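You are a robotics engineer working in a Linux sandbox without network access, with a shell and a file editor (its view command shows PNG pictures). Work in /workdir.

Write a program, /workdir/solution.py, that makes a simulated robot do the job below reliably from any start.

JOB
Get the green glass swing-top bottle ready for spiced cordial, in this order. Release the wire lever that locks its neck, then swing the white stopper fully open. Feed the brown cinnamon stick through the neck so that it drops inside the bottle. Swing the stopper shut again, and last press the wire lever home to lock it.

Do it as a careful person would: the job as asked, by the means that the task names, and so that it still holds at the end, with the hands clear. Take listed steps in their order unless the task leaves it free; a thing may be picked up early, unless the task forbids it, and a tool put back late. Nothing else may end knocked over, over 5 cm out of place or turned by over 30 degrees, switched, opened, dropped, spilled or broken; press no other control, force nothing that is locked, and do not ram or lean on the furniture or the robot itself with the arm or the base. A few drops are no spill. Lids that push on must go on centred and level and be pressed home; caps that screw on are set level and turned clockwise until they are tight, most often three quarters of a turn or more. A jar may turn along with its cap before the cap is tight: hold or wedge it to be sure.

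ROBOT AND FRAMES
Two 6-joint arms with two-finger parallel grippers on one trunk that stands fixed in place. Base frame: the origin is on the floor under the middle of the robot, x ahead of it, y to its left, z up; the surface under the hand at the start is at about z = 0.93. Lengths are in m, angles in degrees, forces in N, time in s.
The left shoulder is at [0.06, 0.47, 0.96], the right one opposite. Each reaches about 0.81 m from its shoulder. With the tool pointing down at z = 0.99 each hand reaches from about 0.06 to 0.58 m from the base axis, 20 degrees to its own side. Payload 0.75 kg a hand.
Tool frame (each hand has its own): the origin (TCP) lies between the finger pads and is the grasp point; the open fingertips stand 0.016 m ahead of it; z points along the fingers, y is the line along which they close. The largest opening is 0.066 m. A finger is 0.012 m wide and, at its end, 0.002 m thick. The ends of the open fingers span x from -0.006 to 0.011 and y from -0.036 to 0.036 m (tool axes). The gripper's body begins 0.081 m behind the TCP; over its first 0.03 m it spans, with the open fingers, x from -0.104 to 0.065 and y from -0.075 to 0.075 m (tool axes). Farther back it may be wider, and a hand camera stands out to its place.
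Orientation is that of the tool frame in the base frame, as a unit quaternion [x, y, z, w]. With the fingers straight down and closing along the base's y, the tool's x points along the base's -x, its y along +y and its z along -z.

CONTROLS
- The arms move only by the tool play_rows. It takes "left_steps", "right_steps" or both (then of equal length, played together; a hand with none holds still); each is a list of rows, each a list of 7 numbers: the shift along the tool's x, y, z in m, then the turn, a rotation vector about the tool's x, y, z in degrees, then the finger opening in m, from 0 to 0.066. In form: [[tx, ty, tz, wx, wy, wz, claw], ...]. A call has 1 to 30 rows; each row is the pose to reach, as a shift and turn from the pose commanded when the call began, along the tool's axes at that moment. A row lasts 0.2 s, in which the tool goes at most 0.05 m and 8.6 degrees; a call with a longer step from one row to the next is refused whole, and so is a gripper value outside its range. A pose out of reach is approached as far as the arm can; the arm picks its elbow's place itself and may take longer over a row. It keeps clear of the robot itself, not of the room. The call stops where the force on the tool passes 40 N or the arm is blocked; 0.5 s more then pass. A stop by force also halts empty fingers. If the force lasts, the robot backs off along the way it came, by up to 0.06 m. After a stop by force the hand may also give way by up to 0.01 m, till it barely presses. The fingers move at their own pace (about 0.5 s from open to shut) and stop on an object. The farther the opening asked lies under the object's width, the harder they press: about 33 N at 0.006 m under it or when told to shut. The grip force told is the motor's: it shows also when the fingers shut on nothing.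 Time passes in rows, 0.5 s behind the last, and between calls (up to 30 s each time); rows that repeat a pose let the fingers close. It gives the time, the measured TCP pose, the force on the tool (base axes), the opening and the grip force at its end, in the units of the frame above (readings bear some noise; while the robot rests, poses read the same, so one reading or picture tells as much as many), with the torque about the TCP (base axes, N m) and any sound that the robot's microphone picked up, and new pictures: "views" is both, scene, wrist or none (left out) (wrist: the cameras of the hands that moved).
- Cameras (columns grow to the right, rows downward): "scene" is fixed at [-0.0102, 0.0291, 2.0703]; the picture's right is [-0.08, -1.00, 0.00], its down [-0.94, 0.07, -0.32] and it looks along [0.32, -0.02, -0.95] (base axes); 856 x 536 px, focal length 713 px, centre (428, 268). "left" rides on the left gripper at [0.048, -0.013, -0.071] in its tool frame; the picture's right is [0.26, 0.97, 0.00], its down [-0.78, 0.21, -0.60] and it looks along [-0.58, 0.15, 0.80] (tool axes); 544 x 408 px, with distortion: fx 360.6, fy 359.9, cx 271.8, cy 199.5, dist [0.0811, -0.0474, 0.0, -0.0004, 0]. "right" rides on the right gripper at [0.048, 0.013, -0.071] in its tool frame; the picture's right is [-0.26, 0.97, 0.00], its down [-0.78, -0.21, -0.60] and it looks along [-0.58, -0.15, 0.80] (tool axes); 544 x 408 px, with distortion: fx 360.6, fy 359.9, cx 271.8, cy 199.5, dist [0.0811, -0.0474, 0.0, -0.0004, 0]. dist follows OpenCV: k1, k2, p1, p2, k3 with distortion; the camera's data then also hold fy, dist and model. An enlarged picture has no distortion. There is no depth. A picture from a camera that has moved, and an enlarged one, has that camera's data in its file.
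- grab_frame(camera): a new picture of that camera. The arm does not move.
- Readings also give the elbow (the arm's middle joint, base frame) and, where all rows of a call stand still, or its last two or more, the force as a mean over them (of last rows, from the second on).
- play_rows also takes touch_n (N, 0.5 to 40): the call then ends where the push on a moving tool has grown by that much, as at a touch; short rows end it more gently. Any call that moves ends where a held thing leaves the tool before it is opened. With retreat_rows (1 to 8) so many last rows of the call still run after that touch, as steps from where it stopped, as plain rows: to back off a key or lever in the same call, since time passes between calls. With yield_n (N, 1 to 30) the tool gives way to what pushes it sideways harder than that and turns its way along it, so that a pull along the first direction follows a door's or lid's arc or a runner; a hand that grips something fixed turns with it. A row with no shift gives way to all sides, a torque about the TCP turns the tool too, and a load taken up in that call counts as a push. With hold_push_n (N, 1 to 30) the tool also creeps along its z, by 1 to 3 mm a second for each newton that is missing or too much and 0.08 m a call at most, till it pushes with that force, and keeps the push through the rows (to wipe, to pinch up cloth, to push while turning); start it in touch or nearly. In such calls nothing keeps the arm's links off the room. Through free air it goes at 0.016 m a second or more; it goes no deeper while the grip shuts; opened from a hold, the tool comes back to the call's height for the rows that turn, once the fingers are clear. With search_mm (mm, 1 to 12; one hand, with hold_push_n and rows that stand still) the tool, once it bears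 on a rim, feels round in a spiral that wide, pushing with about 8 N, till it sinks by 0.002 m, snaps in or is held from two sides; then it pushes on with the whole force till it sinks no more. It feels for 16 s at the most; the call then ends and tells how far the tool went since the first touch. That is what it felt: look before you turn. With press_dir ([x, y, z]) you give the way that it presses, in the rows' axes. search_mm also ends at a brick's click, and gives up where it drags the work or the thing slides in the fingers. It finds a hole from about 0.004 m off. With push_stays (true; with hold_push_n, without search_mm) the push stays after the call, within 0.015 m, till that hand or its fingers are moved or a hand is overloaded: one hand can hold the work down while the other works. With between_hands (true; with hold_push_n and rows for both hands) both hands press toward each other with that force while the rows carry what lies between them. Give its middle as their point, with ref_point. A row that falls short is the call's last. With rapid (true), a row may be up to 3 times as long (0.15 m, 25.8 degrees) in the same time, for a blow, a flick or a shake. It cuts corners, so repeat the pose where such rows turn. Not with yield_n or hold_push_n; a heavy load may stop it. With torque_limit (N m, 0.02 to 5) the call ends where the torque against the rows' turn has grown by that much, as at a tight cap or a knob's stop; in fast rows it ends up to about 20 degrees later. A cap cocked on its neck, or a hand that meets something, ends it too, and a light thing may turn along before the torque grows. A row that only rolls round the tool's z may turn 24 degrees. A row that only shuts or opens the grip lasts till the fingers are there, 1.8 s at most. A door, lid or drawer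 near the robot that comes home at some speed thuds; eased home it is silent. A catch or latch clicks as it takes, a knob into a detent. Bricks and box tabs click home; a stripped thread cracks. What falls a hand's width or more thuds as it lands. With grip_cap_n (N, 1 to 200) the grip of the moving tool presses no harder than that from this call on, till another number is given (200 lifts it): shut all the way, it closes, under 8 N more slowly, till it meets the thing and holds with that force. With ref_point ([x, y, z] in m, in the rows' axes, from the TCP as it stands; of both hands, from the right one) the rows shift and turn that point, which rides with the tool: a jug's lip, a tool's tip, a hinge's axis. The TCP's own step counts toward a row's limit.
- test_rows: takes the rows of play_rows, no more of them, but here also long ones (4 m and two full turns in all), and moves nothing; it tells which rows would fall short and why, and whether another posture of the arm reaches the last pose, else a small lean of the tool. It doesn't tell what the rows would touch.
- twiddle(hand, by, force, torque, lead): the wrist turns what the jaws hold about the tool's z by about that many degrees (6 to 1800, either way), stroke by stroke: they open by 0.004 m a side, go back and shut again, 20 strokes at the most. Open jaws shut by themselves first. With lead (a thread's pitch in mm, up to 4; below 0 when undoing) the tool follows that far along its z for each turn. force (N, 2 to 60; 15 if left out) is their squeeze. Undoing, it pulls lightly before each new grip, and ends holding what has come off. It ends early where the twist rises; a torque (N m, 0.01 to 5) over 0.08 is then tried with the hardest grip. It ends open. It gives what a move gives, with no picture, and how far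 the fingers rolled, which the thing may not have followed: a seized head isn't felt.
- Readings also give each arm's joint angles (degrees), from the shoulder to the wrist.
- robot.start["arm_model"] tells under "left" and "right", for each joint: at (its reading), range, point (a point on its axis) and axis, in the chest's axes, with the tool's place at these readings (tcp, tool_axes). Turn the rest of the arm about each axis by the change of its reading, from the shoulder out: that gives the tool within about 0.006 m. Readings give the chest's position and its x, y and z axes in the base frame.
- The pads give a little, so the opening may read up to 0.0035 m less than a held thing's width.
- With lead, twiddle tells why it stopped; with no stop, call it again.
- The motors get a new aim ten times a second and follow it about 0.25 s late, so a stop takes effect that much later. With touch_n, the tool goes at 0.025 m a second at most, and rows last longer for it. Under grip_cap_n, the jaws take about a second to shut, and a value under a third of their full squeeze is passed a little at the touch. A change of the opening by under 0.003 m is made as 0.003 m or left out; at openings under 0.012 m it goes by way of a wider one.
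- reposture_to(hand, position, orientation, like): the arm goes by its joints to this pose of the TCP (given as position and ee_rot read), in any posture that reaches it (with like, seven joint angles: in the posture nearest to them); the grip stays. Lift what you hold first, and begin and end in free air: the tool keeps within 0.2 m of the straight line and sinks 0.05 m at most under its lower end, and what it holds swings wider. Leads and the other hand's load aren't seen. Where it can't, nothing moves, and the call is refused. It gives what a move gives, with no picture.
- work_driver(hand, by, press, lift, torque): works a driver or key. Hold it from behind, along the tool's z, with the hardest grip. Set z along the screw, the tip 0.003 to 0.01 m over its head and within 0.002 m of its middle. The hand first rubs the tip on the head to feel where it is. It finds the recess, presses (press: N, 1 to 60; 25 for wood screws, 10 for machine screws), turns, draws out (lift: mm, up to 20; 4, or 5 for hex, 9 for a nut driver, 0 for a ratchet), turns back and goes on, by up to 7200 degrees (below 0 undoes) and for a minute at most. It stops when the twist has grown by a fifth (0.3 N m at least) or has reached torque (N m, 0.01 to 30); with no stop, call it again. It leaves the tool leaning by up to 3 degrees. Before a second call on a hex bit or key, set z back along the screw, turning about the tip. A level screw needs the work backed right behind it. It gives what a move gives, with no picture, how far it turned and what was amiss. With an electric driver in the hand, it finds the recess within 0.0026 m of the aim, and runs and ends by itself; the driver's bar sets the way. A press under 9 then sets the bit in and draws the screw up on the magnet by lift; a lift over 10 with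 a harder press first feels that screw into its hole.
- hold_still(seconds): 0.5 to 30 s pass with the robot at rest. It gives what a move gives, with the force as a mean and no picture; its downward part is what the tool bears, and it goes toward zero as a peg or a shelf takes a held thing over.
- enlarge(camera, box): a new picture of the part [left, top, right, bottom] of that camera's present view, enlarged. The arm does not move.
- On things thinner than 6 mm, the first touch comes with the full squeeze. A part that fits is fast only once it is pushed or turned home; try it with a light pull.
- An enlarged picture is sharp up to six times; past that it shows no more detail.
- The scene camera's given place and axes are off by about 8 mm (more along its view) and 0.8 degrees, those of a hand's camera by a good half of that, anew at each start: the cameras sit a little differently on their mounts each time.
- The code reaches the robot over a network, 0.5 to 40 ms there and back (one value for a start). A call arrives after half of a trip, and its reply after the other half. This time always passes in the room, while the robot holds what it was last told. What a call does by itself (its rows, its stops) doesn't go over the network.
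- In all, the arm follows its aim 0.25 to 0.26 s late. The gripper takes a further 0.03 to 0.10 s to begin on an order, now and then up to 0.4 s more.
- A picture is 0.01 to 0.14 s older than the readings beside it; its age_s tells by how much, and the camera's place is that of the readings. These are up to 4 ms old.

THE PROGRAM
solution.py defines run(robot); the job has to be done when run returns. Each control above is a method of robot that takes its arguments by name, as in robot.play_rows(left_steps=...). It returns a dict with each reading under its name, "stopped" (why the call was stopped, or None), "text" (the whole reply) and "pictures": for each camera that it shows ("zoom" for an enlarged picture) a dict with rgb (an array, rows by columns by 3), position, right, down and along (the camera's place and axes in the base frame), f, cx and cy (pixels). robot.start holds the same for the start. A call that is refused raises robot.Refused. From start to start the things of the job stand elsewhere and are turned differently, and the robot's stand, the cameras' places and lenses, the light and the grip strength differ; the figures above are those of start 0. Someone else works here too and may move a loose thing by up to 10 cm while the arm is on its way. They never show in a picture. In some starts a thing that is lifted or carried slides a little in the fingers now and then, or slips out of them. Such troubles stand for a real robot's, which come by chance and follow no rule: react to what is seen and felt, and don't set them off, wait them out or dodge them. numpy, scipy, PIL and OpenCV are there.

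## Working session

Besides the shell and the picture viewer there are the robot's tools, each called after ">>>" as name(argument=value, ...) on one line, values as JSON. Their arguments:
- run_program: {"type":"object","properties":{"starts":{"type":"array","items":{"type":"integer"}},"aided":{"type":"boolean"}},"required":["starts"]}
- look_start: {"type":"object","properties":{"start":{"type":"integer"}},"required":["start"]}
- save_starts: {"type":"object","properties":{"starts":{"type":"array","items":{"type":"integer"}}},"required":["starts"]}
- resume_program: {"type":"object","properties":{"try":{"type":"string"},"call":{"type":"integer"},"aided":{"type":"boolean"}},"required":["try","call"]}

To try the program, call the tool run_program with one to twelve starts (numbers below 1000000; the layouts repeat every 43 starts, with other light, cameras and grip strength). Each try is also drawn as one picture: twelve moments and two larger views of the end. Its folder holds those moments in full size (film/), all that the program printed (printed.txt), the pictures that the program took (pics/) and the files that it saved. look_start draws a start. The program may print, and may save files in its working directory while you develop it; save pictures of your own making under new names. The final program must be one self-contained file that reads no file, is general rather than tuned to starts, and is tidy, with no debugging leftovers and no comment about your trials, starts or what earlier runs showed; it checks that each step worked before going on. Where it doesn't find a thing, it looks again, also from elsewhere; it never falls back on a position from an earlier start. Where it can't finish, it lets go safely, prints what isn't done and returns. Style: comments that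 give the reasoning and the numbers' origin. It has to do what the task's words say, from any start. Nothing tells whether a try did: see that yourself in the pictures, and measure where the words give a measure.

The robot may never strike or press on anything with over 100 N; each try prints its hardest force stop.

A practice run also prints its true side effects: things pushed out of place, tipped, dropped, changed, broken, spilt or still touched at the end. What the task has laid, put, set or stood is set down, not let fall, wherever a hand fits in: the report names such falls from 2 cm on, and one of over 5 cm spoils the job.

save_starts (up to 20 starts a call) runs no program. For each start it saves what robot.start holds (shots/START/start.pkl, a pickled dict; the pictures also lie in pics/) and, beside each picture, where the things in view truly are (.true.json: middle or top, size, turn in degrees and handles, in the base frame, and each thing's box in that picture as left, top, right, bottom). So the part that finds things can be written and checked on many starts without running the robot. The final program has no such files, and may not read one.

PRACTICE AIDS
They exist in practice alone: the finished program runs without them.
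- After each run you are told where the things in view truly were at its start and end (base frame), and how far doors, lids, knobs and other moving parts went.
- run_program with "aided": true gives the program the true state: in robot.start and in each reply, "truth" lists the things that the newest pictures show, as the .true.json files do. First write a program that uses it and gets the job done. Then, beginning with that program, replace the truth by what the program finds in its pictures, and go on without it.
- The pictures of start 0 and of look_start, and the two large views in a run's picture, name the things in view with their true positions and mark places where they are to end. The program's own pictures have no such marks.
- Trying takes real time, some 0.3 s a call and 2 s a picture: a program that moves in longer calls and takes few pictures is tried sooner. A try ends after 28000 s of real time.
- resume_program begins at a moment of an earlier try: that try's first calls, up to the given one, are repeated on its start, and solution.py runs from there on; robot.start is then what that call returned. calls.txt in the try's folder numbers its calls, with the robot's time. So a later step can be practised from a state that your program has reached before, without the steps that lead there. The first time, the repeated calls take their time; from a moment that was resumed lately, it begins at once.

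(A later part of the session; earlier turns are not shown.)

>>> run_program(starts=[2001,2002,2003,2004,2005,2006,2007,2008,2009,2010,2011,2012])

```text
start 2001: the program ran to its end; ended at 466 s after 312 calls; force stops 0; side effects: none; picture: runs/038_start2001/film.png
truly, at the start (base frame, m): apple bottle wire lever middle [0.388, 0.018, 1.107], turned to -0.0 degrees (shut 0.0, open 60.0); apple bottle stopper middle [0.371, 0.021, 1.142], turned to -0.0 degrees (shut 0.0, open 130.0); cinnamon stick middle [0.459, -0.055, 0.934], turned 146.0 degrees; apple bottle middle [0.372, 0.021, 1.032], turned 80.0 degrees; coffee mill crank middle [0.66, -0.506, 1.119], turned to -0.0 degrees (shut 0.0, open 360.0); pistachio middle [0.603, 0.485, 0.942], turned -120.0 degrees; pistachio middle [0.603, 0.509, 0.942], turned -100.0 degrees; pistachio middle [0.613, 0.497, 0.941], turned -86.0 degrees; pistachio middle [0.619, 0.474, 0.942], turned -68.0 degrees; pistachio middle [0.617, 0.527, 0.942], turned 174.0 degrees; pistachio middle [0.626, 0.484, 0.941], turned -33.0 degrees; grey bowl middle [0.635, 0.497, 0.962], turned 0.0 degrees; pistachio middle [0.624, 0.516, 0.941], turned -148.0 degrees; pistachio middle [0.634, 0.469, 0.942], turned 30.0 degrees; pistachio middle [0.636, 0.497, 0.941], turned 92.0 degrees; grounds cup middle [0.636, -0.45, 0.967], turned -90.0 degrees
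truly, at the end (base frame, m): apple bottle wire lever middle [0.402, 0.015, 1.107], turned to -0.0 degrees (shut 0.0, open 60.0); apple bottle stopper middle [0.385, 0.017, 1.142], turned to -0.0 degrees (shut 0.0, open 130.0); cinnamon stick middle [0.397, 0.022, 0.969], turned -151.0 degrees; apple bottle middle [0.385, 0.017, 1.032], turned 83.0 degrees; pistachio middle [0.603, 0.485, 0.942], turned -120.0 degrees; pistachio middle [0.603, 0.509, 0.942], turned -100.0 degrees; pistachio middle [0.613, 0.497, 0.941], turned -86.0 degrees; pistachio middle [0.619, 0.474, 0.942], turned -68.0 degrees; pistachio middle [0.617, 0.527, 0.942], turned 174.0 degrees; pistachio middle [0.626, 0.484, 0.941], turned -33.0 degrees; grey bowl middle [0.635, 0.497, 0.962], turned 0.0 degrees; pistachio middle [0.624, 0.516, 0.941], turned -148.0 degrees; pistachio middle [0.634, 0.469, 0.942], turned 30.0 degrees; grounds cup middle [0.636, -0.45, 0.967], turned -90.0 degrees; coffee mill middle [0.66, -0.45, 1.011], turned -90.0 degrees; pistachio middle [0.636, 0.497, 0.941], turned 92.0 degrees
truly, parts that move: apple bottle wire lever turns from 0 (shut) to 60 (open) degrees: -0 at the start, -0 to 60 on the way, -0 at the end; apple bottle stopper turns from 0 (shut) to 130 (open) degrees: -0 at the start, -0 to 130 on the way, -0 at the end; coffee mill crank turns from 0 (shut) to 360 (open) degrees: -0 at the start, -0 to -0 on the way, -0 at the end; mug wall cupboard flap turns from 0 (shut) to 85 (open) degrees: 0 at the start, 0 to 0 on the way, 0 at the end; baking cabinet top drawer slides from 0 (shut) to 400 (open) mm: 0 at the start, 0 to 0 on the way, 0 at the end; drawer unit top drawer slides from 0 (shut) to 400 (open) mm: 0 at the start, 0 to 0 on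 the way, 0 at the end
Could not drop the cinnamon stick into the bottle: the stick was not seen where it should be.
Done.

start 2002: the program ran to its end; ended at 952 s after 627 calls; force stops 0; side effects: none; picture: runs/038_start2002/film.png
truly, at the start (base frame, m): apple bottle wire lever middle [0.479, 0.051, 1.107], turned to -0.0 degrees (shut 0.0, open 60.0); apple bottle stopper middle [0.495, 0.043, 1.142], turned to -0.0 degrees (shut 0.0, open 130.0); cinnamon stick middle [0.459, -0.124, 0.934], turned -46.0 degrees; apple bottle middle [0.494, 0.043, 1.032], turned -118.0 degrees; dip bowl middle [0.655, 0.545, 0.96], turned 0.0 degrees; pistachio middle [0.653, 0.359, 0.942], turned -100.0 degrees; pistachio middle [0.653, 0.335, 0.942], turned -120.0 degrees; pistachio middle [0.667, 0.377, 0.942], turned 174.0 degrees; pistachio middle [0.663, 0.347, 0.941], turned -86.0 degrees; round table mat middle [0.675, 0.535, 0.931], turned 0.0 degrees; pistachio middle [0.674, 0.366, 0.941], turned -148.0 degrees; pistachio middle [0.685, 0.381, 0.943], turned 116.0 degrees
truly, at the end (base frame, m): apple bottle wire lever middle [0.491, 0.04, 1.107], turned to -0.0 degrees (shut 0.0, open 60.0); apple bottle stopper middle [0.506, 0.031, 1.142], turned to -0.0 degrees (shut 0.0, open 130.0); cinnamon stick middle [0.493, 0.031, 0.968], turned -151.0 degrees; apple bottle middle [0.505, 0.031, 1.032], turned -122.0 degrees; dip bowl middle [0.655, 0.545, 0.96], turned 0.0 degrees; pistachio middle [0.653, 0.359, 0.942], turned -100.0 degrees; pistachio middle [0.653, 0.335, 0.942], turned -120.0 degrees; pistachio middle [0.667, 0.377, 0.942], turned 174.0 degrees; pistachio middle [0.663, 0.347, 0.941], turned -86.0 degrees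; round table mat middle [0.675, 0.535, 0.931], turned 0.0 degrees; pistachio middle [0.674, 0.366, 0.941], turned -148.0 degrees; pistachio middle [0.685, 0.381, 0.943], turned 116.0 degrees; grey bowl middle [0.685, 0.347, 0.962], turned 0.0 degrees
truly, parts that move: apple bottle wire lever turns from 0 (shut) to 60 (open) degrees: -0 at the start, -0 to 60 on the way, -0 at the end; apple bottle stopper turns from 0 (shut) to 130 (open) degrees: -0 at the start, -0 to 130 on the way, -0 at the end; drawer unit top drawer slides from 0 (shut) to 400 (open) mm: 0 at the start, 0 to 0 on the way, 0 at the end; drawer unit third drawer slides from 0 (shut) to 400 (open) mm: 0 at the start, 0 to 0 on the way, 0 at the end
Could not drop the cinnamon stick into the bottle: the stick did not go into the mouth.
Could not drop the cinnamon stick into the bottle: the stick did not go into the mouth.
Done.

start 2003: the program ran to its end; ended at 348 s after 213 calls; force stops 0; side effects: none; picture: runs/038_start2003/film.png
truly, at the start (base frame, m): apple bottle wire lever middle [0.47, 0.041, 1.107], turned to -0.0 degrees (shut 0.0, open 60.0); apple bottle stopper middle [0.453, 0.046, 1.142], turned to -0.0 degrees (shut 0.0, open 130.0); cinnamon stick middle [0.424, -0.174, 0.934], turned -140.0 degrees; apple bottle middle [0.454, 0.046, 1.032], turned 73.0 degrees; dip bowl middle [0.605, 0.595, 0.96], turned 0.0 degrees; pistachio middle [0.613, 0.397, 0.941], turned -86.0 degrees; pistachio middle [0.624, 0.416, 0.941], turned -148.0 degrees; pistachio middle [0.619, 0.374, 0.942], turned -68.0 degrees; grey bowl middle [0.635, 0.397, 0.962], turned 0.0 degrees; pistachio middle [0.635, 0.431, 0.943], turned 116.0 degrees; pistachio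 middle [0.626, 0.384, 0.941], turned -33.0 degrees; pistachio middle [0.636, 0.397, 0.941], turned 92.0 degrees; grounds cup middle [0.636, -0.55, 0.967], turned -90.0 degrees; coffee mill middle [0.66, -0.55, 1.011], turned -90.0 degrees; pistachio middle [0.643, 0.41, 0.941], turned 145.0 degrees; pistachio middle [0.647, 0.43, 0.942], turned 145.0 degrees
truly, at the end (base frame, m): apple bottle wire lever middle [0.474, 0.038, 1.107], turned to -0.0 degrees (shut 0.0, open 60.0); apple bottle stopper middle [0.457, 0.043, 1.142], turned to -0.0 degrees (shut 0.0, open 130.0); cinnamon stick middle [0.447, 0.052, 0.969], turned 137.0 degrees; apple bottle middle [0.458, 0.043, 1.032], turned 74.0 degrees; dip bowl middle [0.605, 0.595, 0.96], turned 0.0 degrees; pistachio middle [0.613, 0.397, 0.941], turned -86.0 degrees; pistachio middle [0.624, 0.416, 0.941], turned -148.0 degrees; pistachio middle [0.619, 0.374, 0.942], turned -68.0 degrees; grey bowl middle [0.635, 0.397, 0.962], turned 0.0 degrees; pistachio middle [0.635, 0.431, 0.943], turned 116.0 degrees; pistachio middle [0.626, 0.384, 0.941], turned -33.0 degrees; pistachio middle [0.636, 0.397, 0.941], turned 92.0 degrees; grounds cup middle [0.636, -0.55, 0.967], turned -90.0 degrees; coffee mill middle [0.66, -0.55, 1.011], turned -90.0 degrees; pistachio middle [0.643, 0.41, 0.941], turned 145.0 degrees; pistachio middle [0.647, 0.43, 0.942], turned 145.0 degrees
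truly, parts that move: apple bottle wire lever turns from 0 (shut) to 60 (open) degrees: -0 at the start, -0 to 60 on the way, -0 at the end; apple bottle stopper turns from 0 (shut) to 130 (open) degrees: -0 at the start, -0 to 130 on the way, -0 at the end; drawer unit top drawer slides from 0 (shut) to 400 (open) mm: 0 at the start, 0 to 0 on the way, 0 at the end; coffee mill crank turns from 0 (shut) to 360 (open) degrees: -0 at the start, -0 to -0 on the way, -0 at the end
Done.

start 2004: the program ran to its end; ended at 539 s after 350 calls; force stops 0; side effects: none; picture: runs/038_start2004/film.png
truly, at the start (base frame, m): apple bottle wire lever middle [0.611, 0.172, 1.107], turned to -0.0 degrees (shut 0.0, open 60.0); apple bottle stopper middle [0.619, 0.157, 1.142], turned to -0.0 degrees (shut 0.0, open 130.0); cinnamon stick middle [0.503, -0.039, 0.934], turned -135.0 degrees; apple bottle middle [0.619, 0.158, 1.032], turned -150.0 degrees; coffee mill crank middle [0.71, -0.456, 1.119], turned to -0.0 degrees (shut 0.0, open 360.0); pistachio middle [0.653, 0.535, 0.942], turned -120.0 degrees; pistachio middle [0.653, 0.559, 0.942], turned -100.0 degrees; pistachio middle [0.663, 0.547, 0.941], turned -86.0 degrees; pistachio middle [0.669, 0.524, 0.942], turned -68.0 degrees; pistachio middle [0.676, 0.534, 0.941], turned -33.0 degrees; coffee canister middle [0.68, -0.57, 0.97], turned -90.0 degrees; pistachio middle [0.667, 0.577, 0.942], turned 174.0 degrees; grey bowl middle [0.685, 0.547, 0.962], turned 0.0 degrees; pistachio middle [0.674, 0.566, 0.941], turned -148.0 degrees; pistachio middle [0.684, 0.519, 0.942], turned 30.0 degrees; pistachio middle [0.686, 0.547, 0.941], turned 92.0 degrees
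truly, at the end (base frame, m): apple bottle wire lever middle [0.621, 0.172, 1.107], turned to -0.0 degrees (shut 0.0, open 60.0); apple bottle stopper middle [0.629, 0.157, 1.142], turned to -0.0 degrees (shut 0.0, open 130.0); cinnamon stick middle [0.63, 0.151, 0.961], turned 95.0 degrees; apple bottle middle [0.629, 0.157, 1.032], turned -152.0 degrees; coffee mill crank middle [0.71, -0.456, 1.119], turned to -0.0 degrees (shut 0.0, open 360.0); pistachio middle [0.653, 0.535, 0.942], turned -120.0 degrees; pistachio middle [0.653, 0.559, 0.942], turned -100.0 degrees; pistachio middle [0.663, 0.547, 0.941], turned -86.0 degrees; pistachio middle [0.669, 0.524, 0.942], turned -68.0 degrees; coffee canister middle [0.68, -0.57, 0.97], turned -90.0 degrees; pistachio middle [0.676, 0.534, 0.941], turned -33.0 degrees; pistachio middle [0.667, 0.577, 0.942], turned 174.0 degrees; grey bowl middle [0.685, 0.547, 0.962], turned 0.0 degrees; pistachio middle [0.674, 0.566, 0.941], turned -148.0 degrees; pistachio middle [0.684, 0.519, 0.942], turned 30.0 degrees; pistachio middle [0.686, 0.547, 0.941], turned 92.0 degrees
truly, parts that move: apple bottle wire lever turns from 0 (shut) to 60 (open) degrees: -0 at the start, -0 to 60 on the way, -0 at the end; apple bottle stopper turns from 0 (shut) to 130 (open) degrees: -0 at the start, -0 to 130 on the way, -0 at the end; coffee mill crank turns from 0 (shut) to 360 (open) degrees: -0 at the start, -0 to -0 on the way, -0 at the end; drawer unit top drawer slides from 0 (shut) to 400 (open) mm: 0 at the start, 0 to 0 on the way, 0 at the end; baking cabinet top drawer slides from 0 (shut) to 400 (open) mm: 0 at the start, 0 to 0 on the way, 0 at the end; drawer unit third drawer slides from 0 (shut) to 400 (open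) mm: 0 at the start, 0 to 0 on the way, 0 at the end
Done.

start 2005: the program ran to its end; ended at 469 s after 300 calls; force stops 0; side effects: none; picture: runs/038_start2005/film.png
truly, at the start (base frame, m): apple bottle wire lever middle [0.496, 0.027, 1.107], turned to -0.0 degrees (shut 0.0, open 60.0); apple bottle stopper middle [0.497, 0.01, 1.142], turned to -0.0 degrees (shut 0.0, open 130.0); cinnamon stick middle [0.443, -0.097, 0.934], turned 127.0 degrees; apple bottle middle [0.497, 0.011, 1.032], turned -176.0 degrees; coffee mill crank middle [0.66, -0.506, 1.119], turned to -0.0 degrees (shut 0.0, open 360.0); pistachio middle [0.603, 0.485, 0.942], turned -120.0 degrees; pistachio middle [0.603, 0.509, 0.942], turned -100.0 degrees; pistachio middle [0.613, 0.497, 0.941], turned -86.0 degrees; pistachio middle [0.619, 0.474, 0.942], turned -68.0 degrees; pistachio middle [0.617, 0.527, 0.942], turned 174.0 degrees; pistachio middle [0.626, 0.484, 0.941], turned -33.0 degrees; grey bowl middle [0.635, 0.497, 0.962], turned 0.0 degrees; pistachio middle [0.624, 0.516, 0.941], turned -148.0 degrees; pistachio middle [0.634, 0.469, 0.942], turned 30.0 degrees; pistachio middle [0.636, 0.497, 0.941], turned 92.0 degrees; grounds cup middle [0.636, -0.45, 0.967], turned -90.0 degrees
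truly, at the end (base frame, m): apple bottle wire lever middle [0.501, 0.024, 1.107], turned to -0.0 degrees (shut 0.0, open 60.0); apple bottle stopper middle [0.502, 0.006, 1.142], turned to -0.0 degrees (shut 0.0, open 130.0); cinnamon stick middle [0.504, 0.006, 0.962], turned -115.0 degrees; apple bottle middle [0.502, 0.007, 1.032], turned -179.0 degrees; coffee mill crank middle [0.66, -0.506, 1.119], turned to -0.0 degrees (shut 0.0, open 360.0); pistachio middle [0.603, 0.485, 0.942], turned -120.0 degrees; pistachio middle [0.603, 0.509, 0.942], turned -100.0 degrees; pistachio middle [0.613, 0.497, 0.941], turned -86.0 degrees; pistachio middle [0.619, 0.474, 0.942], turned -68.0 degrees; pistachio middle [0.617, 0.527, 0.942], turned 174.0 degrees; pistachio middle [0.626, 0.484, 0.941], turned -33.0 degrees; grey bowl middle [0.635, 0.497, 0.962], turned 0.0 degrees; pistachio middle [0.624, 0.516, 0.941], turned -148.0 degrees; pistachio middle [0.634, 0.469, 0.942], turned 30.0 degrees; pistachio middle [0.636, 0.497, 0.941], turned 92.0 degrees; grounds cup middle [0.636, -0.45, 0.967], turned -90.0 degrees
truly, parts that move: apple bottle wire lever turns from 0 (shut) to 60 (open) degrees: -0 at the start, -0.1 to 60 on the way, -0 at the end; apple bottle stopper turns from 0 (shut) to 130 (open) degrees: -0 at the start, -0 to 130 on the way, -0 at the end; coffee mill crank turns from 0 (shut) to 360 (open) degrees: -0 at the start, -0 to -0 on the way, -0 at the end; mug wall cupboard flap turns from 0 (shut) to 85 (open) degrees: 0 at the start, 0 to 0 on the way, 0 at the end; baking cabinet top drawer slides from 0 (shut) to 400 (open) mm: 0 at the start, 0 to 0 on the way, 0 at the end; drawer unit top drawer slides from 0 (shut) to 400 (open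) mm: 0 at the start, 0 to 0 on the way, 0 at the end; drawer unit third drawer slides from 0 (shut) to 400 (open) mm: 0 at the start, 0 to 0 on the way, 0 at the end
Done.

start 2006: the program ran to its end; ended at 591 s after 383 calls; force stops 0; side effects: none; picture: runs/038_start2006/film.png
truly, at the start (base frame, m): apple bottle wire lever middle [0.471, 0.08, 1.107], turned to -0.0 degrees (shut 0.0, open 60.0); apple bottle stopper middle [0.488, 0.077, 1.142], turned to -0.0 degrees (shut 0.0, open 130.0); cinnamon stick middle [0.558, -0.228, 0.934], turned 116.0 degrees; apple bottle middle [0.487, 0.077, 1.032], turned -101.0 degrees; pistachio middle [0.603, 0.409, 0.942], turned -100.0 degrees; pistachio middle [0.603, 0.385, 0.942], turned -120.0 degrees; pistachio middle [0.617, 0.427, 0.942], turned 174.0 degrees; coffee mill crank middle [0.66, -0.606, 1.119], turned to -0.0 degrees (shut 0.0, open 360.0); dip bowl middle [0.605, 0.595, 0.96], turned 0.0 degrees; pistachio middle [0.613, 0.397, 0.941], turned -86.0 degrees; pistachio middle [0.624, 0.416, 0.941], turned -148.0 degrees; pistachio middle [0.619, 0.374, 0.942], turned -68.0 degrees; grey bowl middle [0.635, 0.397, 0.962], turned 0.0 degrees; pistachio middle [0.635, 0.431, 0.943], turned 116.0 degrees; pistachio middle [0.626, 0.384, 0.941], turned -33.0 degrees; pistachio middle [0.636, 0.397, 0.941], turned 92.0 degrees
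truly, at the end (base frame, m): apple bottle wire lever middle [0.475, 0.079, 1.107], turned to -0.0 degrees (shut 0.0, open 60.0); apple bottle stopper middle [0.492, 0.076, 1.142], turned to -0.0 degrees (shut 0.0, open 130.0); cinnamon stick middle [0.495, 0.087, 0.968], turned 179.0 degrees; apple bottle middle [0.491, 0.076, 1.032], turned -100.0 degrees; pistachio middle [0.603, 0.409, 0.942], turned -100.0 degrees; pistachio middle [0.603, 0.385, 0.942], turned -120.0 degrees; coffee mill crank middle [0.66, -0.606, 1.119], turned to -0.0 degrees (shut 0.0, open 360.0); pistachio middle [0.617, 0.427, 0.942], turned 174.0 degrees; dip bowl middle [0.605, 0.595, 0.96], turned 0.0 degrees; pistachio middle [0.613, 0.397, 0.941], turned -86.0 degrees; pistachio middle [0.624, 0.416, 0.941], turned -148.0 degrees; pistachio middle [0.619, 0.374, 0.942], turned -68.0 degrees; grey bowl middle [0.635, 0.397, 0.962], turned 0.0 degrees; pistachio middle [0.635, 0.431, 0.943], turned 116.0 degrees; pistachio middle [0.626, 0.384, 0.941], turned -33.0 degrees; pistachio middle [0.636, 0.397, 0.941], turned 92.0 degrees
truly, parts that move: apple bottle wire lever turns from 0 (shut) to 60 (open) degrees: -0 at the start, -0 to 60 on the way, -0 at the end; apple bottle stopper turns from 0 (shut) to 130 (open) degrees: -0 at the start, -0 to 130 on the way, -0 at the end; coffee mill crank turns from 0 (shut) to 360 (open) degrees: -0 at the start, -0 to -0 on the way, -0 at the end; drawer unit top drawer slides from 0 (shut) to 400 (open) mm: 0 at the start, 0 to 0 on the way, 0 at the end; coffee maker switch turns from 0 (shut) to 24 (open) degrees: -0 at the start, -0 to -0 on the way, -0 at the end; drawer unit third drawer slides from 0 (shut) to 400 (open) mm: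 0 at the start, 0 to 0 on the way, 0 at the end
Done.

start 2007: the program ran to its end; ended at 362 s after 226 calls; force stops 0; side effects: none; picture: runs/038_start2007/film.png
truly, at the start (base frame, m): apple bottle wire lever middle [0.392, -0.075, 1.107], turned to -0.0 degrees (shut 0.0, open 60.0); apple bottle stopper middle [0.388, -0.058, 1.142], turned to -0.0 degrees (shut 0.0, open 130.0); cinnamon stick middle [0.378, -0.236, 0.934], turned 145.0 degrees; apple bottle middle [0.388, -0.059, 1.032], turned 15.0 degrees; pistachio middle [0.603, 0.485, 0.942], turned -120.0 degrees; pistachio middle [0.603, 0.509, 0.942], turned -100.0 degrees; pistachio middle [0.613, 0.497, 0.941], turned -86.0 degrees; pistachio middle [0.619, 0.474, 0.942], turned -68.0 degrees; pistachio middle [0.617, 0.527, 0.942], turned 174.0 degrees; pistachio middle [0.626, 0.484, 0.941], turned -33.0 degrees; grey bowl middle [0.635, 0.497, 0.962], turned 0.0 degrees; pistachio middle [0.624, 0.516, 0.941], turned -148.0 degrees; pistachio middle [0.634, 0.469, 0.942], turned 30.0 degrees; pistachio middle [0.636, 0.497, 0.941], turned 92.0 degrees; pistachio middle [0.635, 0.531, 0.943], turned 116.0 degrees; grounds cup middle [0.636, -0.45, 0.967], turned -90.0 degrees
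truly, at the end (base frame, m): apple bottle wire lever middle [0.397, -0.078, 1.107], turned to -0.0 degrees (shut 0.0, open 60.0); apple bottle stopper middle [0.395, -0.061, 1.142], turned to -0.0 degrees (shut 0.0, open 130.0); cinnamon stick middle [0.381, -0.063, 0.969], turned 103.0 degrees; apple bottle middle [0.396, -0.061, 1.032], turned 6.0 degrees; coffee mill crank middle [0.66, -0.506, 1.119], turned to -0.0 degrees (shut 0.0, open 360.0); pistachio middle [0.603, 0.485, 0.942], turned -120.0 degrees; pistachio middle [0.603, 0.509, 0.942], turned -100.0 degrees; pistachio middle [0.613, 0.497, 0.941], turned -86.0 degrees; pistachio middle [0.619, 0.474, 0.942], turned -68.0 degrees; pistachio middle [0.617, 0.527, 0.942], turned 174.0 degrees; pistachio middle [0.626, 0.484, 0.941], turned -33.0 degrees; grey bowl middle [0.635, 0.497, 0.962], turned 0.0 degrees; pistachio middle [0.624, 0.516, 0.941], turned -148.0 degrees; pistachio middle [0.634, 0.469, 0.942], turned 30.0 degrees; pistachio middle [0.636, 0.497, 0.941], turned 92.0 degrees; grounds cup middle [0.636, -0.45, 0.967], turned -90.0 degrees
truly, parts that move: apple bottle wire lever turns from 0 (shut) to 60 (open) degrees: -0 at the start, -0 to 60 on the way, -0 at the end; apple bottle stopper turns from 0 (shut) to 130 (open) degrees: -0 at the start, -0 to 130 on the way, -0 at the end; mug wall cupboard flap turns from 0 (shut) to 85 (open) degrees: 0 at the start, 0 to 0 on the way, 0 at the end; baking cabinet top drawer slides from 0 (shut) to 400 (open) mm: 0 at the start, 0 to 0 on the way, 0 at the end; drawer unit top drawer slides from 0 (shut) to 400 (open) mm: 0 at the start, 0 to 0 on the way, 0 at the end; coffee mill crank turns from 0 (shut) to 360 (open) degrees: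 -0 at the start, -0 to -0 on the way, -0 at the end
Done.

start 2008: the program ran to its end; ended at 444 s after 285 calls; force stops 0; side effects: none; picture: runs/038_start2008/film.png
truly, at the start (base frame, m): apple bottle wire lever middle [0.506, 0.14, 1.107], turned to -0.0 degrees (shut 0.0, open 60.0); apple bottle stopper middle [0.51, 0.123, 1.142], turned to -0.0 degrees (shut 0.0, open 130.0); cinnamon stick middle [0.433, -0.23, 0.934], turned 62.0 degrees; apple bottle middle [0.51, 0.124, 1.032], turned -164.0 degrees; coffee mill crank middle [0.71, -0.506, 1.119], turned to -0.0 degrees (shut 0.0, open 360.0); pistachio middle [0.653, 0.485, 0.942], turned -120.0 degrees; pistachio middle [0.653, 0.509, 0.942], turned -100.0 degrees; pistachio middle [0.663, 0.497, 0.941], turned -86.0 degrees; pistachio middle [0.669, 0.474, 0.942], turned -68.0 degrees; pistachio middle [0.667, 0.527, 0.942], turned 174.0 degrees; pistachio middle [0.676, 0.484, 0.941], turned -33.0 degrees; pistachio middle [0.674, 0.516, 0.941], turned -148.0 degrees; grey bowl middle [0.685, 0.497, 0.962], turned 0.0 degrees; pistachio middle [0.684, 0.469, 0.942], turned 30.0 degrees; pistachio middle [0.686, 0.497, 0.941], turned 92.0 degrees; pistachio middle [0.685, 0.531, 0.943], turned 116.0 degrees
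truly, at the end (base frame, m): apple bottle wire lever middle [0.511, 0.141, 1.107], turned to -0.0 degrees (shut 0.0, open 60.0); apple bottle stopper middle [0.516, 0.124, 1.142], turned to -0.0 degrees (shut 0.0, open 130.0); cinnamon stick middle [0.512, 0.122, 0.961], turned -141.0 degrees; apple bottle middle [0.515, 0.125, 1.032], turned -164.0 degrees; coffee mill crank middle [0.71, -0.506, 1.119], turned to -0.0 degrees (shut 0.0, open 360.0); pistachio middle [0.653, 0.485, 0.942], turned -120.0 degrees; pistachio middle [0.653, 0.509, 0.942], turned -100.0 degrees; pistachio middle [0.663, 0.497, 0.941], turned -86.0 degrees; pistachio middle [0.669, 0.474, 0.942], turned -68.0 degrees; pistachio middle [0.667, 0.527, 0.942], turned 174.0 degrees; pistachio middle [0.676, 0.484, 0.941], turned -33.0 degrees; pistachio middle [0.674, 0.516, 0.941], turned -148.0 degrees; grey bowl middle [0.685, 0.497, 0.962], turned 0.0 degrees; pistachio middle [0.684, 0.469, 0.942], turned 30.0 degrees; pistachio middle [0.686, 0.497, 0.941], turned 92.0 degrees; grounds cup middle [0.686, -0.45, 0.967], turned -90.0 degrees
truly, parts that move: apple bottle wire lever turns from 0 (shut) to 60 (open) degrees: -0 at the start, -0 to 60 on the way, -0 at the end; apple bottle stopper turns from 0 (shut) to 130 (open) degrees: -0 at the start, -0 to 130 on the way, -0 at the end; coffee mill crank turns from 0 (shut) to 360 (open) degrees: -0 at the start, -0 to -0 on the way, -0 at the end; drawer unit top drawer slides from 0 (shut) to 400 (open) mm: 0 at the start, 0 to 0 on the way, 0 at the end; baking cabinet top drawer slides from 0 (shut) to 400 (open) mm: 0 at the start, 0 to 0 on the way, 0 at the end
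Done.

start 2009: the program ran to its end; ended at 444 s after 270 calls; force stops 0; side effects: none; picture: runs/038_start2009/film.png
truly, at the start (base frame, m): apple bottle wire lever middle [0.361, -0.03, 1.107], turned to -0.0 degrees (shut 0.0, open 60.0); apple bottle stopper middle [0.372, -0.018, 1.142], turned to -0.0 degrees (shut 0.0, open 130.0); cinnamon stick middle [0.574, -0.117, 0.934], turned -179.0 degrees; apple bottle middle [0.372, -0.018, 1.032], turned -41.0 degrees; pistachio middle [0.603, 0.485, 0.942], turned -120.0 degrees; pistachio middle [0.603, 0.509, 0.942], turned -100.0 degrees; pistachio middle [0.613, 0.497, 0.941], turned -86.0 degrees; pistachio middle [0.619, 0.474, 0.942], turned -68.0 degrees; pistachio middle [0.617, 0.527, 0.942], turned 174.0 degrees; pistachio middle [0.626, 0.484, 0.941], turned -33.0 degrees; grey bowl middle [0.635, 0.497, 0.962], turned 0.0 degrees; pistachio middle [0.624, 0.516, 0.941], turned -148.0 degrees; pistachio middle [0.634, 0.469, 0.942], turned 30.0 degrees; pistachio middle [0.636, 0.497, 0.941], turned 92.0 degrees; grounds cup middle [0.636, -0.45, 0.967], turned -90.0 degrees; coffee mill middle [0.66, -0.45, 1.011], turned -90.0 degrees
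truly, at the end (base frame, m): apple bottle wire lever middle [0.363, -0.043, 1.107], turned to -0.0 degrees (shut 0.0, open 60.0); apple bottle stopper middle [0.372, -0.028, 1.142], turned to -0.0 degrees (shut 0.0, open 130.0); cinnamon stick middle [0.385, -0.027, 0.969], turned 92.0 degrees; apple bottle middle [0.371, -0.029, 1.032], turned -30.0 degrees; coffee mill crank middle [0.66, -0.506, 1.119], turned to -0.0 degrees (shut 0.0, open 360.0); pistachio middle [0.603, 0.485, 0.942], turned -120.0 degrees; pistachio middle [0.603, 0.509, 0.942], turned -100.0 degrees; pistachio middle [0.613, 0.497, 0.941], turned -86.0 degrees; pistachio middle [0.619, 0.474, 0.942], turned -68.0 degrees; pistachio middle [0.617, 0.527, 0.942], turned 174.0 degrees; pistachio middle [0.626, 0.484, 0.941], turned -33.0 degrees; grey bowl middle [0.635, 0.497, 0.962], turned 0.0 degrees; pistachio middle [0.624, 0.516, 0.941], turned -148.0 degrees; pistachio middle [0.634, 0.469, 0.942], turned 30.0 degrees; pistachio middle [0.636, 0.497, 0.941], turned 92.0 degrees; grounds cup middle [0.636, -0.45, 0.967], turned -90.0 degrees
truly, parts that move: apple bottle wire lever turns from 0 (shut) to 60 (open) degrees: -0 at the start, -0 to 60 on the way, -0 at the end; apple bottle stopper turns from 0 (shut) to 130 (open) degrees: -0 at the start, -0 to 130 on the way, -0 at the end; mug wall cupboard flap turns from 0 (shut) to 85 (open) degrees: 0 at the start, 0 to 0 on the way, 0 at the end; baking cabinet top drawer slides from 0 (shut) to 400 (open) mm: 0 at the start, 0 to 0 on the way, 0 at the end; drawer unit top drawer slides from 0 (shut) to 400 (open) mm: 0 at the start, 0 to 0 on the way, 0 at the end; coffee mill crank turns from 0 (shut) to 360 (open) degrees: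 -0 at the start, -0 to -0 on the way, -0 at the end; drawer unit third drawer slides from 0 (shut) to 400 (open) mm: 0 at the start, 0 to 0 on the way, 0 at the end
Done.

start 2010: the program ran to its end; ended at 385 s after 233 calls; force stops 0; side effects: none; picture: runs/038_start2010/film.png
truly, at the start (base frame, m): apple bottle wire lever middle [0.466, 0.041, 1.107], turned to -0.0 degrees (shut 0.0, open 60.0); apple bottle stopper middle [0.458, 0.026, 1.142], turned to -0.0 degrees (shut 0.0, open 130.0); cinnamon stick middle [0.402, -0.078, 0.934], turned 123.0 degrees; apple bottle middle [0.458, 0.027, 1.032], turned 150.0 degrees; coffee mill crank middle [0.66, -0.556, 1.119], turned to -0.0 degrees (shut 0.0, open 360.0); pistachio middle [0.613, 0.447, 0.941], turned -86.0 degrees; pistachio middle [0.617, 0.477, 0.942], turned 174.0 degrees; pistachio middle [0.619, 0.424, 0.942], turned -68.0 degrees; pistachio middle [0.624, 0.466, 0.941], turned -148.0 degrees; grey bowl middle [0.635, 0.447, 0.962], turned 0.0 degrees; pistachio middle [0.626, 0.434, 0.941], turned -33.0 degrees; pistachio middle [0.635, 0.481, 0.943], turned 116.0 degrees; pistachio middle [0.636, 0.447, 0.941], turned 92.0 degrees; pistachio middle [0.634, 0.419, 0.942], turned 30.0 degrees; grounds cup middle [0.636, -0.5, 0.967], turned -90.0 degrees; coffee mill middle [0.66, -0.5, 1.011], turned -90.0 degrees
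truly, at the end (base frame, m): apple bottle wire lever middle [0.477, 0.047, 1.107], turned to -0.0 degrees (shut 0.0, open 60.0); apple bottle stopper middle [0.47, 0.031, 1.142], turned to -0.0 degrees (shut 0.0, open 130.0); cinnamon stick middle [0.478, 0.042, 0.969], turned -119.0 degrees; apple bottle middle [0.47, 0.031, 1.032], turned 156.0 degrees; coffee mill crank middle [0.66, -0.556, 1.119], turned to -0.0 degrees (shut 0.0, open 360.0); pistachio middle [0.613, 0.447, 0.941], turned -86.0 degrees; pistachio middle [0.617, 0.477, 0.942], turned 174.0 degrees; pistachio middle [0.619, 0.424, 0.942], turned -68.0 degrees; pistachio middle [0.624, 0.466, 0.941], turned -148.0 degrees; grey bowl middle [0.635, 0.447, 0.962], turned 0.0 degrees; pistachio middle [0.626, 0.434, 0.941], turned -33.0 degrees; pistachio middle [0.635, 0.481, 0.943], turned 116.0 degrees; grounds cup middle [0.636, -0.5, 0.967], turned -90.0 degrees; pistachio middle [0.636, 0.447, 0.941], turned 92.0 degrees; coffee mill middle [0.66, -0.5, 1.011], turned -90.0 degrees; pistachio middle [0.634, 0.419, 0.942], turned 30.0 degrees
truly, parts that move: apple bottle wire lever turns from 0 (shut) to 60 (open) degrees: -0 at the start, -0 to 60 on the way, -0 at the end; apple bottle stopper turns from 0 (shut) to 130 (open) degrees: -0 at the start, -0 to 130 on the way, -0 at the end; coffee mill crank turns from 0 (shut) to 360 (open) degrees: -0 at the start, -0 to -0 on the way, -0 at the end; drawer unit top drawer slides from 0 (shut) to 400 (open) mm: 0 at the start, 0 to 0 on the way, 0 at the end; baking cabinet top drawer slides from 0 (shut) to 400 (open) mm: 0 at the start, 0 to 0 on the way, 0 at the end
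Done.

start 2011: the program ran to its end; ended at 361 s after 220 calls; force stops 0; side effects: none; picture: runs/038_start2011/film.png
truly, at the start (base frame, m): apple bottle wire lever middle [0.393, 0.109, 1.107], turned to -0.0 degrees (shut 0.0, open 60.0); apple bottle stopper middle [0.384, 0.094, 1.142], turned to -0.0 degrees (shut 0.0, open 130.0); cinnamon stick middle [0.404, -0.189, 0.934], turned -79.0 degrees; apple bottle middle [0.384, 0.095, 1.032], turned 147.0 degrees; coffee mill crank middle [0.66, -0.506, 1.119], turned to -0.0 degrees (shut 0.0, open 360.0); pistachio middle [0.603, 0.485, 0.942], turned -120.0 degrees; pistachio middle [0.603, 0.509, 0.942], turned -100.0 degrees; pistachio middle [0.613, 0.497, 0.941], turned -86.0 degrees; pistachio middle [0.619, 0.474, 0.942], turned -68.0 degrees; pistachio middle [0.617, 0.527, 0.942], turned 174.0 degrees; pistachio middle [0.626, 0.484, 0.941], turned -33.0 degrees; grey bowl middle [0.635, 0.497, 0.962], turned 0.0 degrees; pistachio middle [0.624, 0.516, 0.941], turned -148.0 degrees; pistachio middle [0.634, 0.469, 0.942], turned 30.0 degrees; pistachio middle [0.636, 0.497, 0.941], turned 92.0 degrees; grounds cup middle [0.636, -0.45, 0.967], turned -90.0 degrees
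truly, at the end (base frame, m): apple bottle wire lever middle [0.401, 0.104, 1.107], turned to -0.0 degrees (shut 0.0, open 60.0); apple bottle stopper middle [0.392, 0.089, 1.142], turned to -0.0 degrees (shut 0.0, open 130.0); cinnamon stick middle [0.391, 0.091, 0.962], turned 53.0 degrees; apple bottle middle [0.393, 0.089, 1.032], turned 151.0 degrees; coffee mill crank middle [0.66, -0.506, 1.119], turned to -0.0 degrees (shut 0.0, open 360.0); pistachio middle [0.603, 0.485, 0.942], turned -120.0 degrees; pistachio middle [0.603, 0.509, 0.942], turned -100.0 degrees; pistachio middle [0.613, 0.497, 0.941], turned -86.0 degrees; pistachio middle [0.619, 0.474, 0.942], turned -68.0 degrees; pistachio middle [0.617, 0.527, 0.942], turned 174.0 degrees; pistachio middle [0.626, 0.484, 0.941], turned -33.0 degrees; grey bowl middle [0.635, 0.497, 0.962], turned 0.0 degrees; pistachio middle [0.624, 0.516, 0.941], turned -148.0 degrees; pistachio middle [0.634, 0.469, 0.942], turned 30.0 degrees; pistachio middle [0.636, 0.497, 0.941], turned 92.0 degrees; pistachio middle [0.635, 0.531, 0.943], turned 116.0 degrees
truly, parts that move: apple bottle wire lever turns from 0 (shut) to 60 (open) degrees: -0 at the start, -0 to 60 on the way, -0 at the end; apple bottle stopper turns from 0 (shut) to 130 (open) degrees: -0 at the start, -0 to 130 on the way, -0 at the end; coffee mill crank turns from 0 (shut) to 360 (open) degrees: -0 at the start, -0 to -0 on the way, -0 at the end; baking cabinet top drawer slides from 0 (shut) to 400 (open) mm: 0 at the start, 0 to 0 on the way, 0 at the end; drawer unit top drawer slides from 0 (shut) to 400 (open) mm: 0 at the start, 0 to 0 on the way, 0 at the end; mug wall cupboard flap turns from 0 (shut) to 85 (open) degrees: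 0 at the start, 0 to 0 on the way, 0 at the end
Done.

start 2012: the program ran to its end; ended at 385 s after 237 calls; force stops 0; side effects: none; picture: runs/038_start2012/film.png
truly, at the start (base frame, m): apple bottle wire lever middle [0.511, 0.07, 1.107], turned to -0.0 degrees (shut 0.0, open 60.0); apple bottle stopper middle [0.51, 0.087, 1.142], turned to -0.0 degrees (shut 0.0, open 130.0); cinnamon stick middle [0.331, -0.269, 0.934], turned 51.0 degrees; apple bottle middle [0.51, 0.086, 1.032], turned 4.0 degrees; pistachio middle [0.603, 0.459, 0.942], turned -100.0 degrees; pistachio middle [0.603, 0.435, 0.942], turned -120.0 degrees; pistachio middle [0.613, 0.447, 0.941], turned -86.0 degrees; pistachio middle [0.617, 0.477, 0.942], turned 174.0 degrees; pistachio middle [0.619, 0.424, 0.942], turned -68.0 degrees; pistachio middle [0.624, 0.466, 0.941], turned -148.0 degrees; grey bowl middle [0.635, 0.447, 0.962], turned 0.0 degrees; pistachio middle [0.626, 0.434, 0.941], turned -33.0 degrees; pistachio middle [0.635, 0.481, 0.943], turned 116.0 degrees; pistachio middle [0.636, 0.447, 0.941], turned 92.0 degrees; pistachio middle [0.634, 0.419, 0.942], turned 30.0 degrees; grounds cup middle [0.636, -0.5, 0.967], turned -90.0 degrees
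truly, at the end (base frame, m): apple bottle wire lever middle [0.511, 0.061, 1.107], turned to -0.0 degrees (shut 0.0, open 60.0); apple bottle stopper middle [0.511, 0.078, 1.142], turned to -0.0 degrees (shut 0.0, open 130.0); cinnamon stick middle [0.521, 0.083, 0.968], turned -56.0 degrees; apple bottle middle [0.511, 0.078, 1.032], turned -1.0 degrees; pistachio middle [0.603, 0.459, 0.942], turned -100.0 degrees; pistachio middle [0.603, 0.435, 0.942], turned -120.0 degrees; pistachio middle [0.613, 0.447, 0.941], turned -86.0 degrees; pistachio middle [0.617, 0.477, 0.942], turned 174.0 degrees; pistachio middle [0.619, 0.424, 0.942], turned -68.0 degrees; pistachio middle [0.624, 0.466, 0.941], turned -148.0 degrees; grey bowl middle [0.635, 0.447, 0.962], turned 0.0 degrees; pistachio middle [0.626, 0.434, 0.941], turned -33.0 degrees; pistachio middle [0.635, 0.481, 0.943], turned 116.0 degrees; pistachio middle [0.636, 0.447, 0.941], turned 92.0 degrees; pistachio middle [0.634, 0.419, 0.942], turned 30.0 degrees; grounds cup middle [0.636, -0.5, 0.967], turned -90.0 degrees
truly, parts that move: apple bottle wire lever turns from 0 (shut) to 60 (open) degrees: -0 at the start, -0 to 60 on the way, -0 at the end; apple bottle stopper turns from 0 (shut) to 130 (open) degrees: -0 at the start, -0 to 130 on the way, -0 at the end; drawer unit top drawer slides from 0 (shut) to 400 (open) mm: 0 at the start, 0 to 0 on the way, 0 at the end; coffee mill crank turns from 0 (shut) to 360 (open) degrees: -0 at the start, -0 to -0 on the way, -0 at the end; baking cabinet top drawer slides from 0 (shut) to 400 (open) mm: 0 at the start, 0 to 0 on the way, 0 at the end
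Done.
```

```bash
cd /workdir; ls runs/038_start2002; ls runs/038_start2002/pics | grep -c png; sed -n 200,330p runs/038_start2002/calls.txt | cut -c1-110
```

```text
calls.txt
film
film.png
pics
printed.txt
solution.py
210
200 289.9 s play_rows
201 290.9 s play_rows
202 290.9 s enlarge
203 293.2 s enlarge
204 294.9 s play_rows
205 295.9 s play_rows
206 296.8 s play_rows
207 296.9 s enlarge
208 299.2 s enlarge
209 301.1 s play_rows
210 302.2 s play_rows
211 303.2 s play_rows
212 303.2 s enlarge
213 303.5 s enlarge
214 305.3 s play_rows
215 306.6 s play_rows
216 306.6 s enlarge
217 308.6 s enlarge
218 310.3 s play_rows
219 311.2 s play_rows
220 311.3 s enlarge
221 313.2 s enlarge
222 315.0 s play_rows
223 316.2 s play_rows
224 317.1 s play_rows
225 318.7 s play_rows
226 320.6 s play_rows
227 323.8 s play_rows
228 329.2 s play_rows
229 330.3 s play_rows
230 331.6 s play_rows
231 332.8 s play_rows
232 333.9 s play_rows
233 335.1 s play_rows
234 336.2 s play_rows
235 337.4 s play_rows
236 338.4 s play_rows
237 339.7 s play_rows
238 341.0 s play_rows
239 342.4 s play_rows
240 346.9 s play_rows
241 349.1 s play_rows
242 351.3 s play_rows
243 354.5 s reposture_to
244 361.1 s play_rows
245 362.0 s play_rows
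246 362.9 s play_rows
247 363.9 s play_rows
248 363.9 s enlarge
249 369.5 s play_rows
250 369.6 s enlarge
251 372.5 s play_rows
252 372.6 s enlarge
253 374.8 s play_rows
254 381.5 s play_rows
255 382.7 s play_rows
256 386.1 s reposture_to
257 388.2 s play_rows
258 388.2 s grab_frame
259 389.9 s enlarge
260 392.4 s play_rows
261 395.8 s play_rows
262 396.7 s play_rows
263 397.7 s play_rows
264 397.7 s enlarge
265 399.8 s play_rows
266 399.8 s enlarge
267 401.2 s play_rows
268 402.6 s play_rows
269 403.7 s play_rows
270 404.8 s play_rows
271 406.0 s play_rows
272 407.1 s play_rows
273 409.3 s play_rows
274 411.6 s play_rows
275 416.2 s play_rows
276 417.1 s play_rows
277 417.2 s enlarge
278 419.2 s play_rows
279 419.3 s enlarge
280 420.6 s play_rows
281 420.6 s enlarge
282 420.8 s enlarge
283 425.2 s play_rows
284 426.1 s play_rows
285 427.1 s play_rows
286 427.1 s enlarge
287 429.2 s enlarge
288 430.7 s play_rows
289 431.7 s play_rows
290 431.7 s enlarge
291 433.9 s enlarge
292 435.8 s play_rows
293 436.9 s play_rows
294 437.9 s play_rows
295 437.9 s enlarge
296 438.2 s enlarge
297 439.9 s play_rows
298 440.9 s play_rows
299 440.9 s enlarge
300 443.0 s enlarge
301 444.6 s play_rows
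302 445.5 s play_rows
303 445.6 s enlarge
304 447.6 s enlarge
305 449.4 s play_rows
306 450.5 s play_rows
307 451.5 s play_rows
308 451.5 s enlarge
309 451.7 s enlarge
310 453.7 s play_rows
311 455.0 s play_rows
312 455.1 s enlarge
313 457.2 s enlarge
314 458.7 s play_rows
315 459.6 s play_rows
316 459.7 s enlarge
317 461.6 s enlarge
318 463.4 s play_rows
319 464.5 s play_rows
320 465.5 s play_rows
321 465.5 s enlarge
322 465.8 s enlarge
323 467.7 s play_rows
324 468.7 s play_rows
325 468.7 s enlarge
326 470.6 s enlarge
327 472.1 s play_rows
328 473.0 s play_rows
329 474.0 s play_rows
330 474.0 s enlarge
```

View /workdir/runs/038_start2002/film.png

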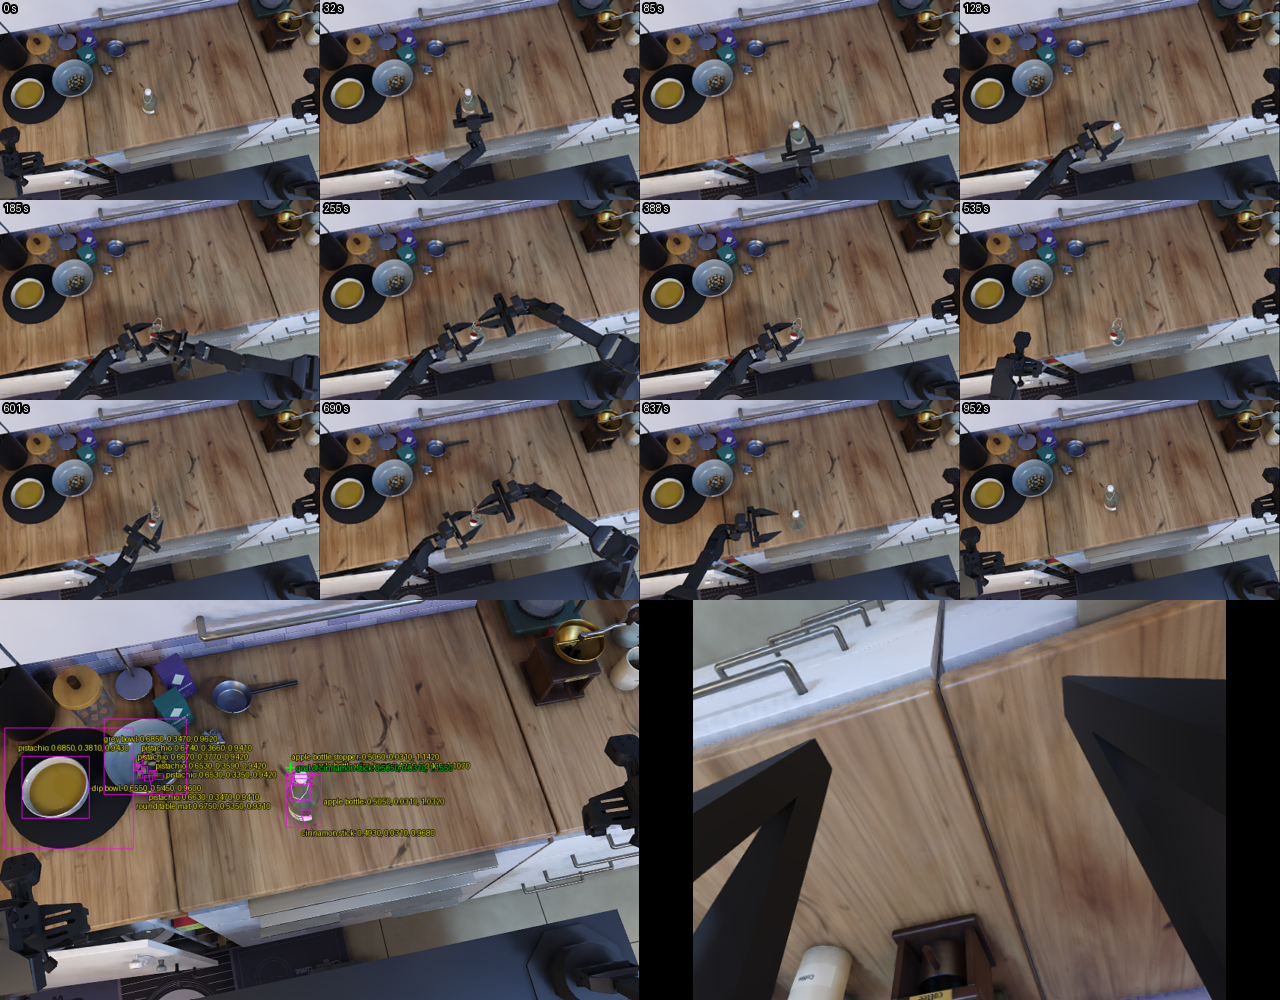

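```bash
cd /workdir && python - <<'EOF'
import re,glob,json
n=0;m=[]
for l in open('runs/038_start2002/calls.txt'):
    p=l.split()
    if len(p)>3 and p[3] in('enlarge','grab_frame'): n+=1;m.append((n,p[0],p[1]))
print(len(m));print([x for x in m if 230<float(x[2])<320])
f=sorted(glob.glob('runs/038_start2002/pics/*.png'));print(f[:6],f[-1])
EOF
```

```text
207
[(50, '151', '234.1'), (51, '153', '236.2'), (52, '155', '237.7'), (53, '156', '237.9'), (54, '159', '243.1'), (55, '160', '245.3'), (56, '162', '246.9'), (57, '163', '249.1'), (58, '167', '253.1'), (59, '168', '253.3'), (60, '173', '258.3'), (61, '174', '260.8'), (62, '177', '263.4'), (63, '178', '265.6'), (64, '182', '269.9'), (65, '183', '270.1'), (66, '186', '273.4'), (67, '187', '275.8'), (68, '190', '278.4'), (69, '191', '280.6'), (70, '195', '284.9'), (71, '196', '285.1'), (72, '202', '290.9'), (73, '203', '293.2'), (74, '207', '296.9'), (75, '208', '299.2'), (76, '212', '303.2'), (77, '213', '303.5'), (78, '216', '306.6'), (79, '217', '308.6'), (80, '220', '311.3'), (81, '221', '313.2')]
['runs/038_start2002/pics/000_left.png', 'runs/038_start2002/pics/000_right.png', 'runs/038_start2002/pics/000_scene.png', 'runs/038_start2002/pics/001_scene.png', 'runs/038_start2002/pics/002_zoom.png', 'runs/038_start2002/pics/003_scene.png'] runs/038_start2002/pics/675_zoom.png
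```

```bash
cd /workdir && ls runs/038_start2002/pics/*.png | xargs -n1 basename | tr '\n' ' ' | cut -c1-2600
```

```text
000_left.png 000_right.png 000_scene.png 001_scene.png 002_zoom.png 003_scene.png 004_zoom.png 010_zoom.png 013_zoom.png 015_zoom.png 017_zoom.png 020_zoom.png 022_zoom.png 025_zoom.png 028_zoom.png 031_zoom.png 034_zoom.png 036_zoom.png 039_zoom.png 041_zoom.png 044_zoom.png 046_zoom.png 050_zoom.png 054_zoom.png 057_zoom.png 060_zoom.png 062_zoom.png 064_zoom.png 068_zoom.png 071_zoom.png 073_zoom.png 076_zoom.png 078_zoom.png 081_zoom.png 088_zoom.png 092_zoom.png 095_zoom.png 097_zoom.png 100_zoom.png 102_zoom.png 108_zoom.png 117_zoom.png 120_zoom.png 125_zoom.png 130_zoom.png 132_zoom.png 136_zoom.png 150_zoom.png 157_scene.png 158_zoom.png 162_zoom.png 164_zoom.png 178_zoom.png 180_zoom.png 182_zoom.png 183_zoom.png 187_zoom.png 188_zoom.png 190_zoom.png 191_zoom.png 195_zoom.png 196_zoom.png 202_zoom.png 203_zoom.png 206_zoom.png 207_zoom.png 212_zoom.png 213_zoom.png 216_zoom.png 217_zoom.png 220_zoom.png 221_zoom.png 226_zoom.png 227_zoom.png 233_zoom.png 234_zoom.png 238_zoom.png 239_zoom.png 244_zoom.png 245_zoom.png 248_zoom.png 249_zoom.png 252_zoom.png 253_zoom.png 283_zoom.png 285_zoom.png 288_zoom.png 294_scene.png 295_zoom.png 300_zoom.png 302_zoom.png 314_zoom.png 316_zoom.png 318_zoom.png 319_zoom.png 323_zoom.png 324_zoom.png 328_zoom.png 329_zoom.png 333_zoom.png 334_zoom.png 337_zoom.png 338_zoom.png 341_zoom.png 342_zoom.png 346_zoom.png 347_zoom.png 351_zoom.png 352_zoom.png 355_zoom.png 356_zoom.png 360_zoom.png 361_zoom.png 364_zoom.png 365_zoom.png 369_zoom.png 370_zoom.png 375_zoom.png 376_zoom.png 381_zoom.png 382_zoom.png 385_zoom.png 386_zoom.png 413_scene.png 414_zoom.png 415_scene.png 416_zoom.png 417_zoom.png 422_zoom.png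 425_zoom.png 427_zoom.png 429_zoom.png 431_zoom.png 434_zoom.png 437_zoom.png 440_zoom.png 443_zoom.png 445_zoom.png 447_zoom.png 449_zoom.png 455_zoom.png 458_zoom.png 460_zoom.png 462_zoom.png 464_zoom.png 472_zoom.png 475_zoom.png 477_zoom.png 482_scene.png 483_zoom.png 487_zoom.png 490_zoom.png 501_zoom.png 503_zoom.png 505_zoom.png 506_zoom.png 510_zoom.png 511_zoom.png 515_zoom.png 516_zoom.png 520_zoom.png 521_zoom.png 527_zoom.png 528_zoom.png 531_zoom.png 532_zoom.png 538_zoom.png 539_zoom.png 543_zoom.png 544_zoom.png 548_zoom.png 549_zoom.png 557_scene.png 558_zoom.png 559_zoom.png 560_zoom.png 561_zoom.png 567_zoom.png 569_zoom.png 571_zoom.png 581_zoom.png 583_zoom.png 588_zoom.png 595_zoom.png 601_zoom.png 604_zoom.png 606_zoom.png 610_zoom.png 613_zoom.png 615_zoom.png 617_zoom.png 619_zoom.png 621_zoom.png 623_zoom.png 631_zoom.png 634_zoom.png 639_zoom.png 641_zoom.png 643_zoom.png 646
```

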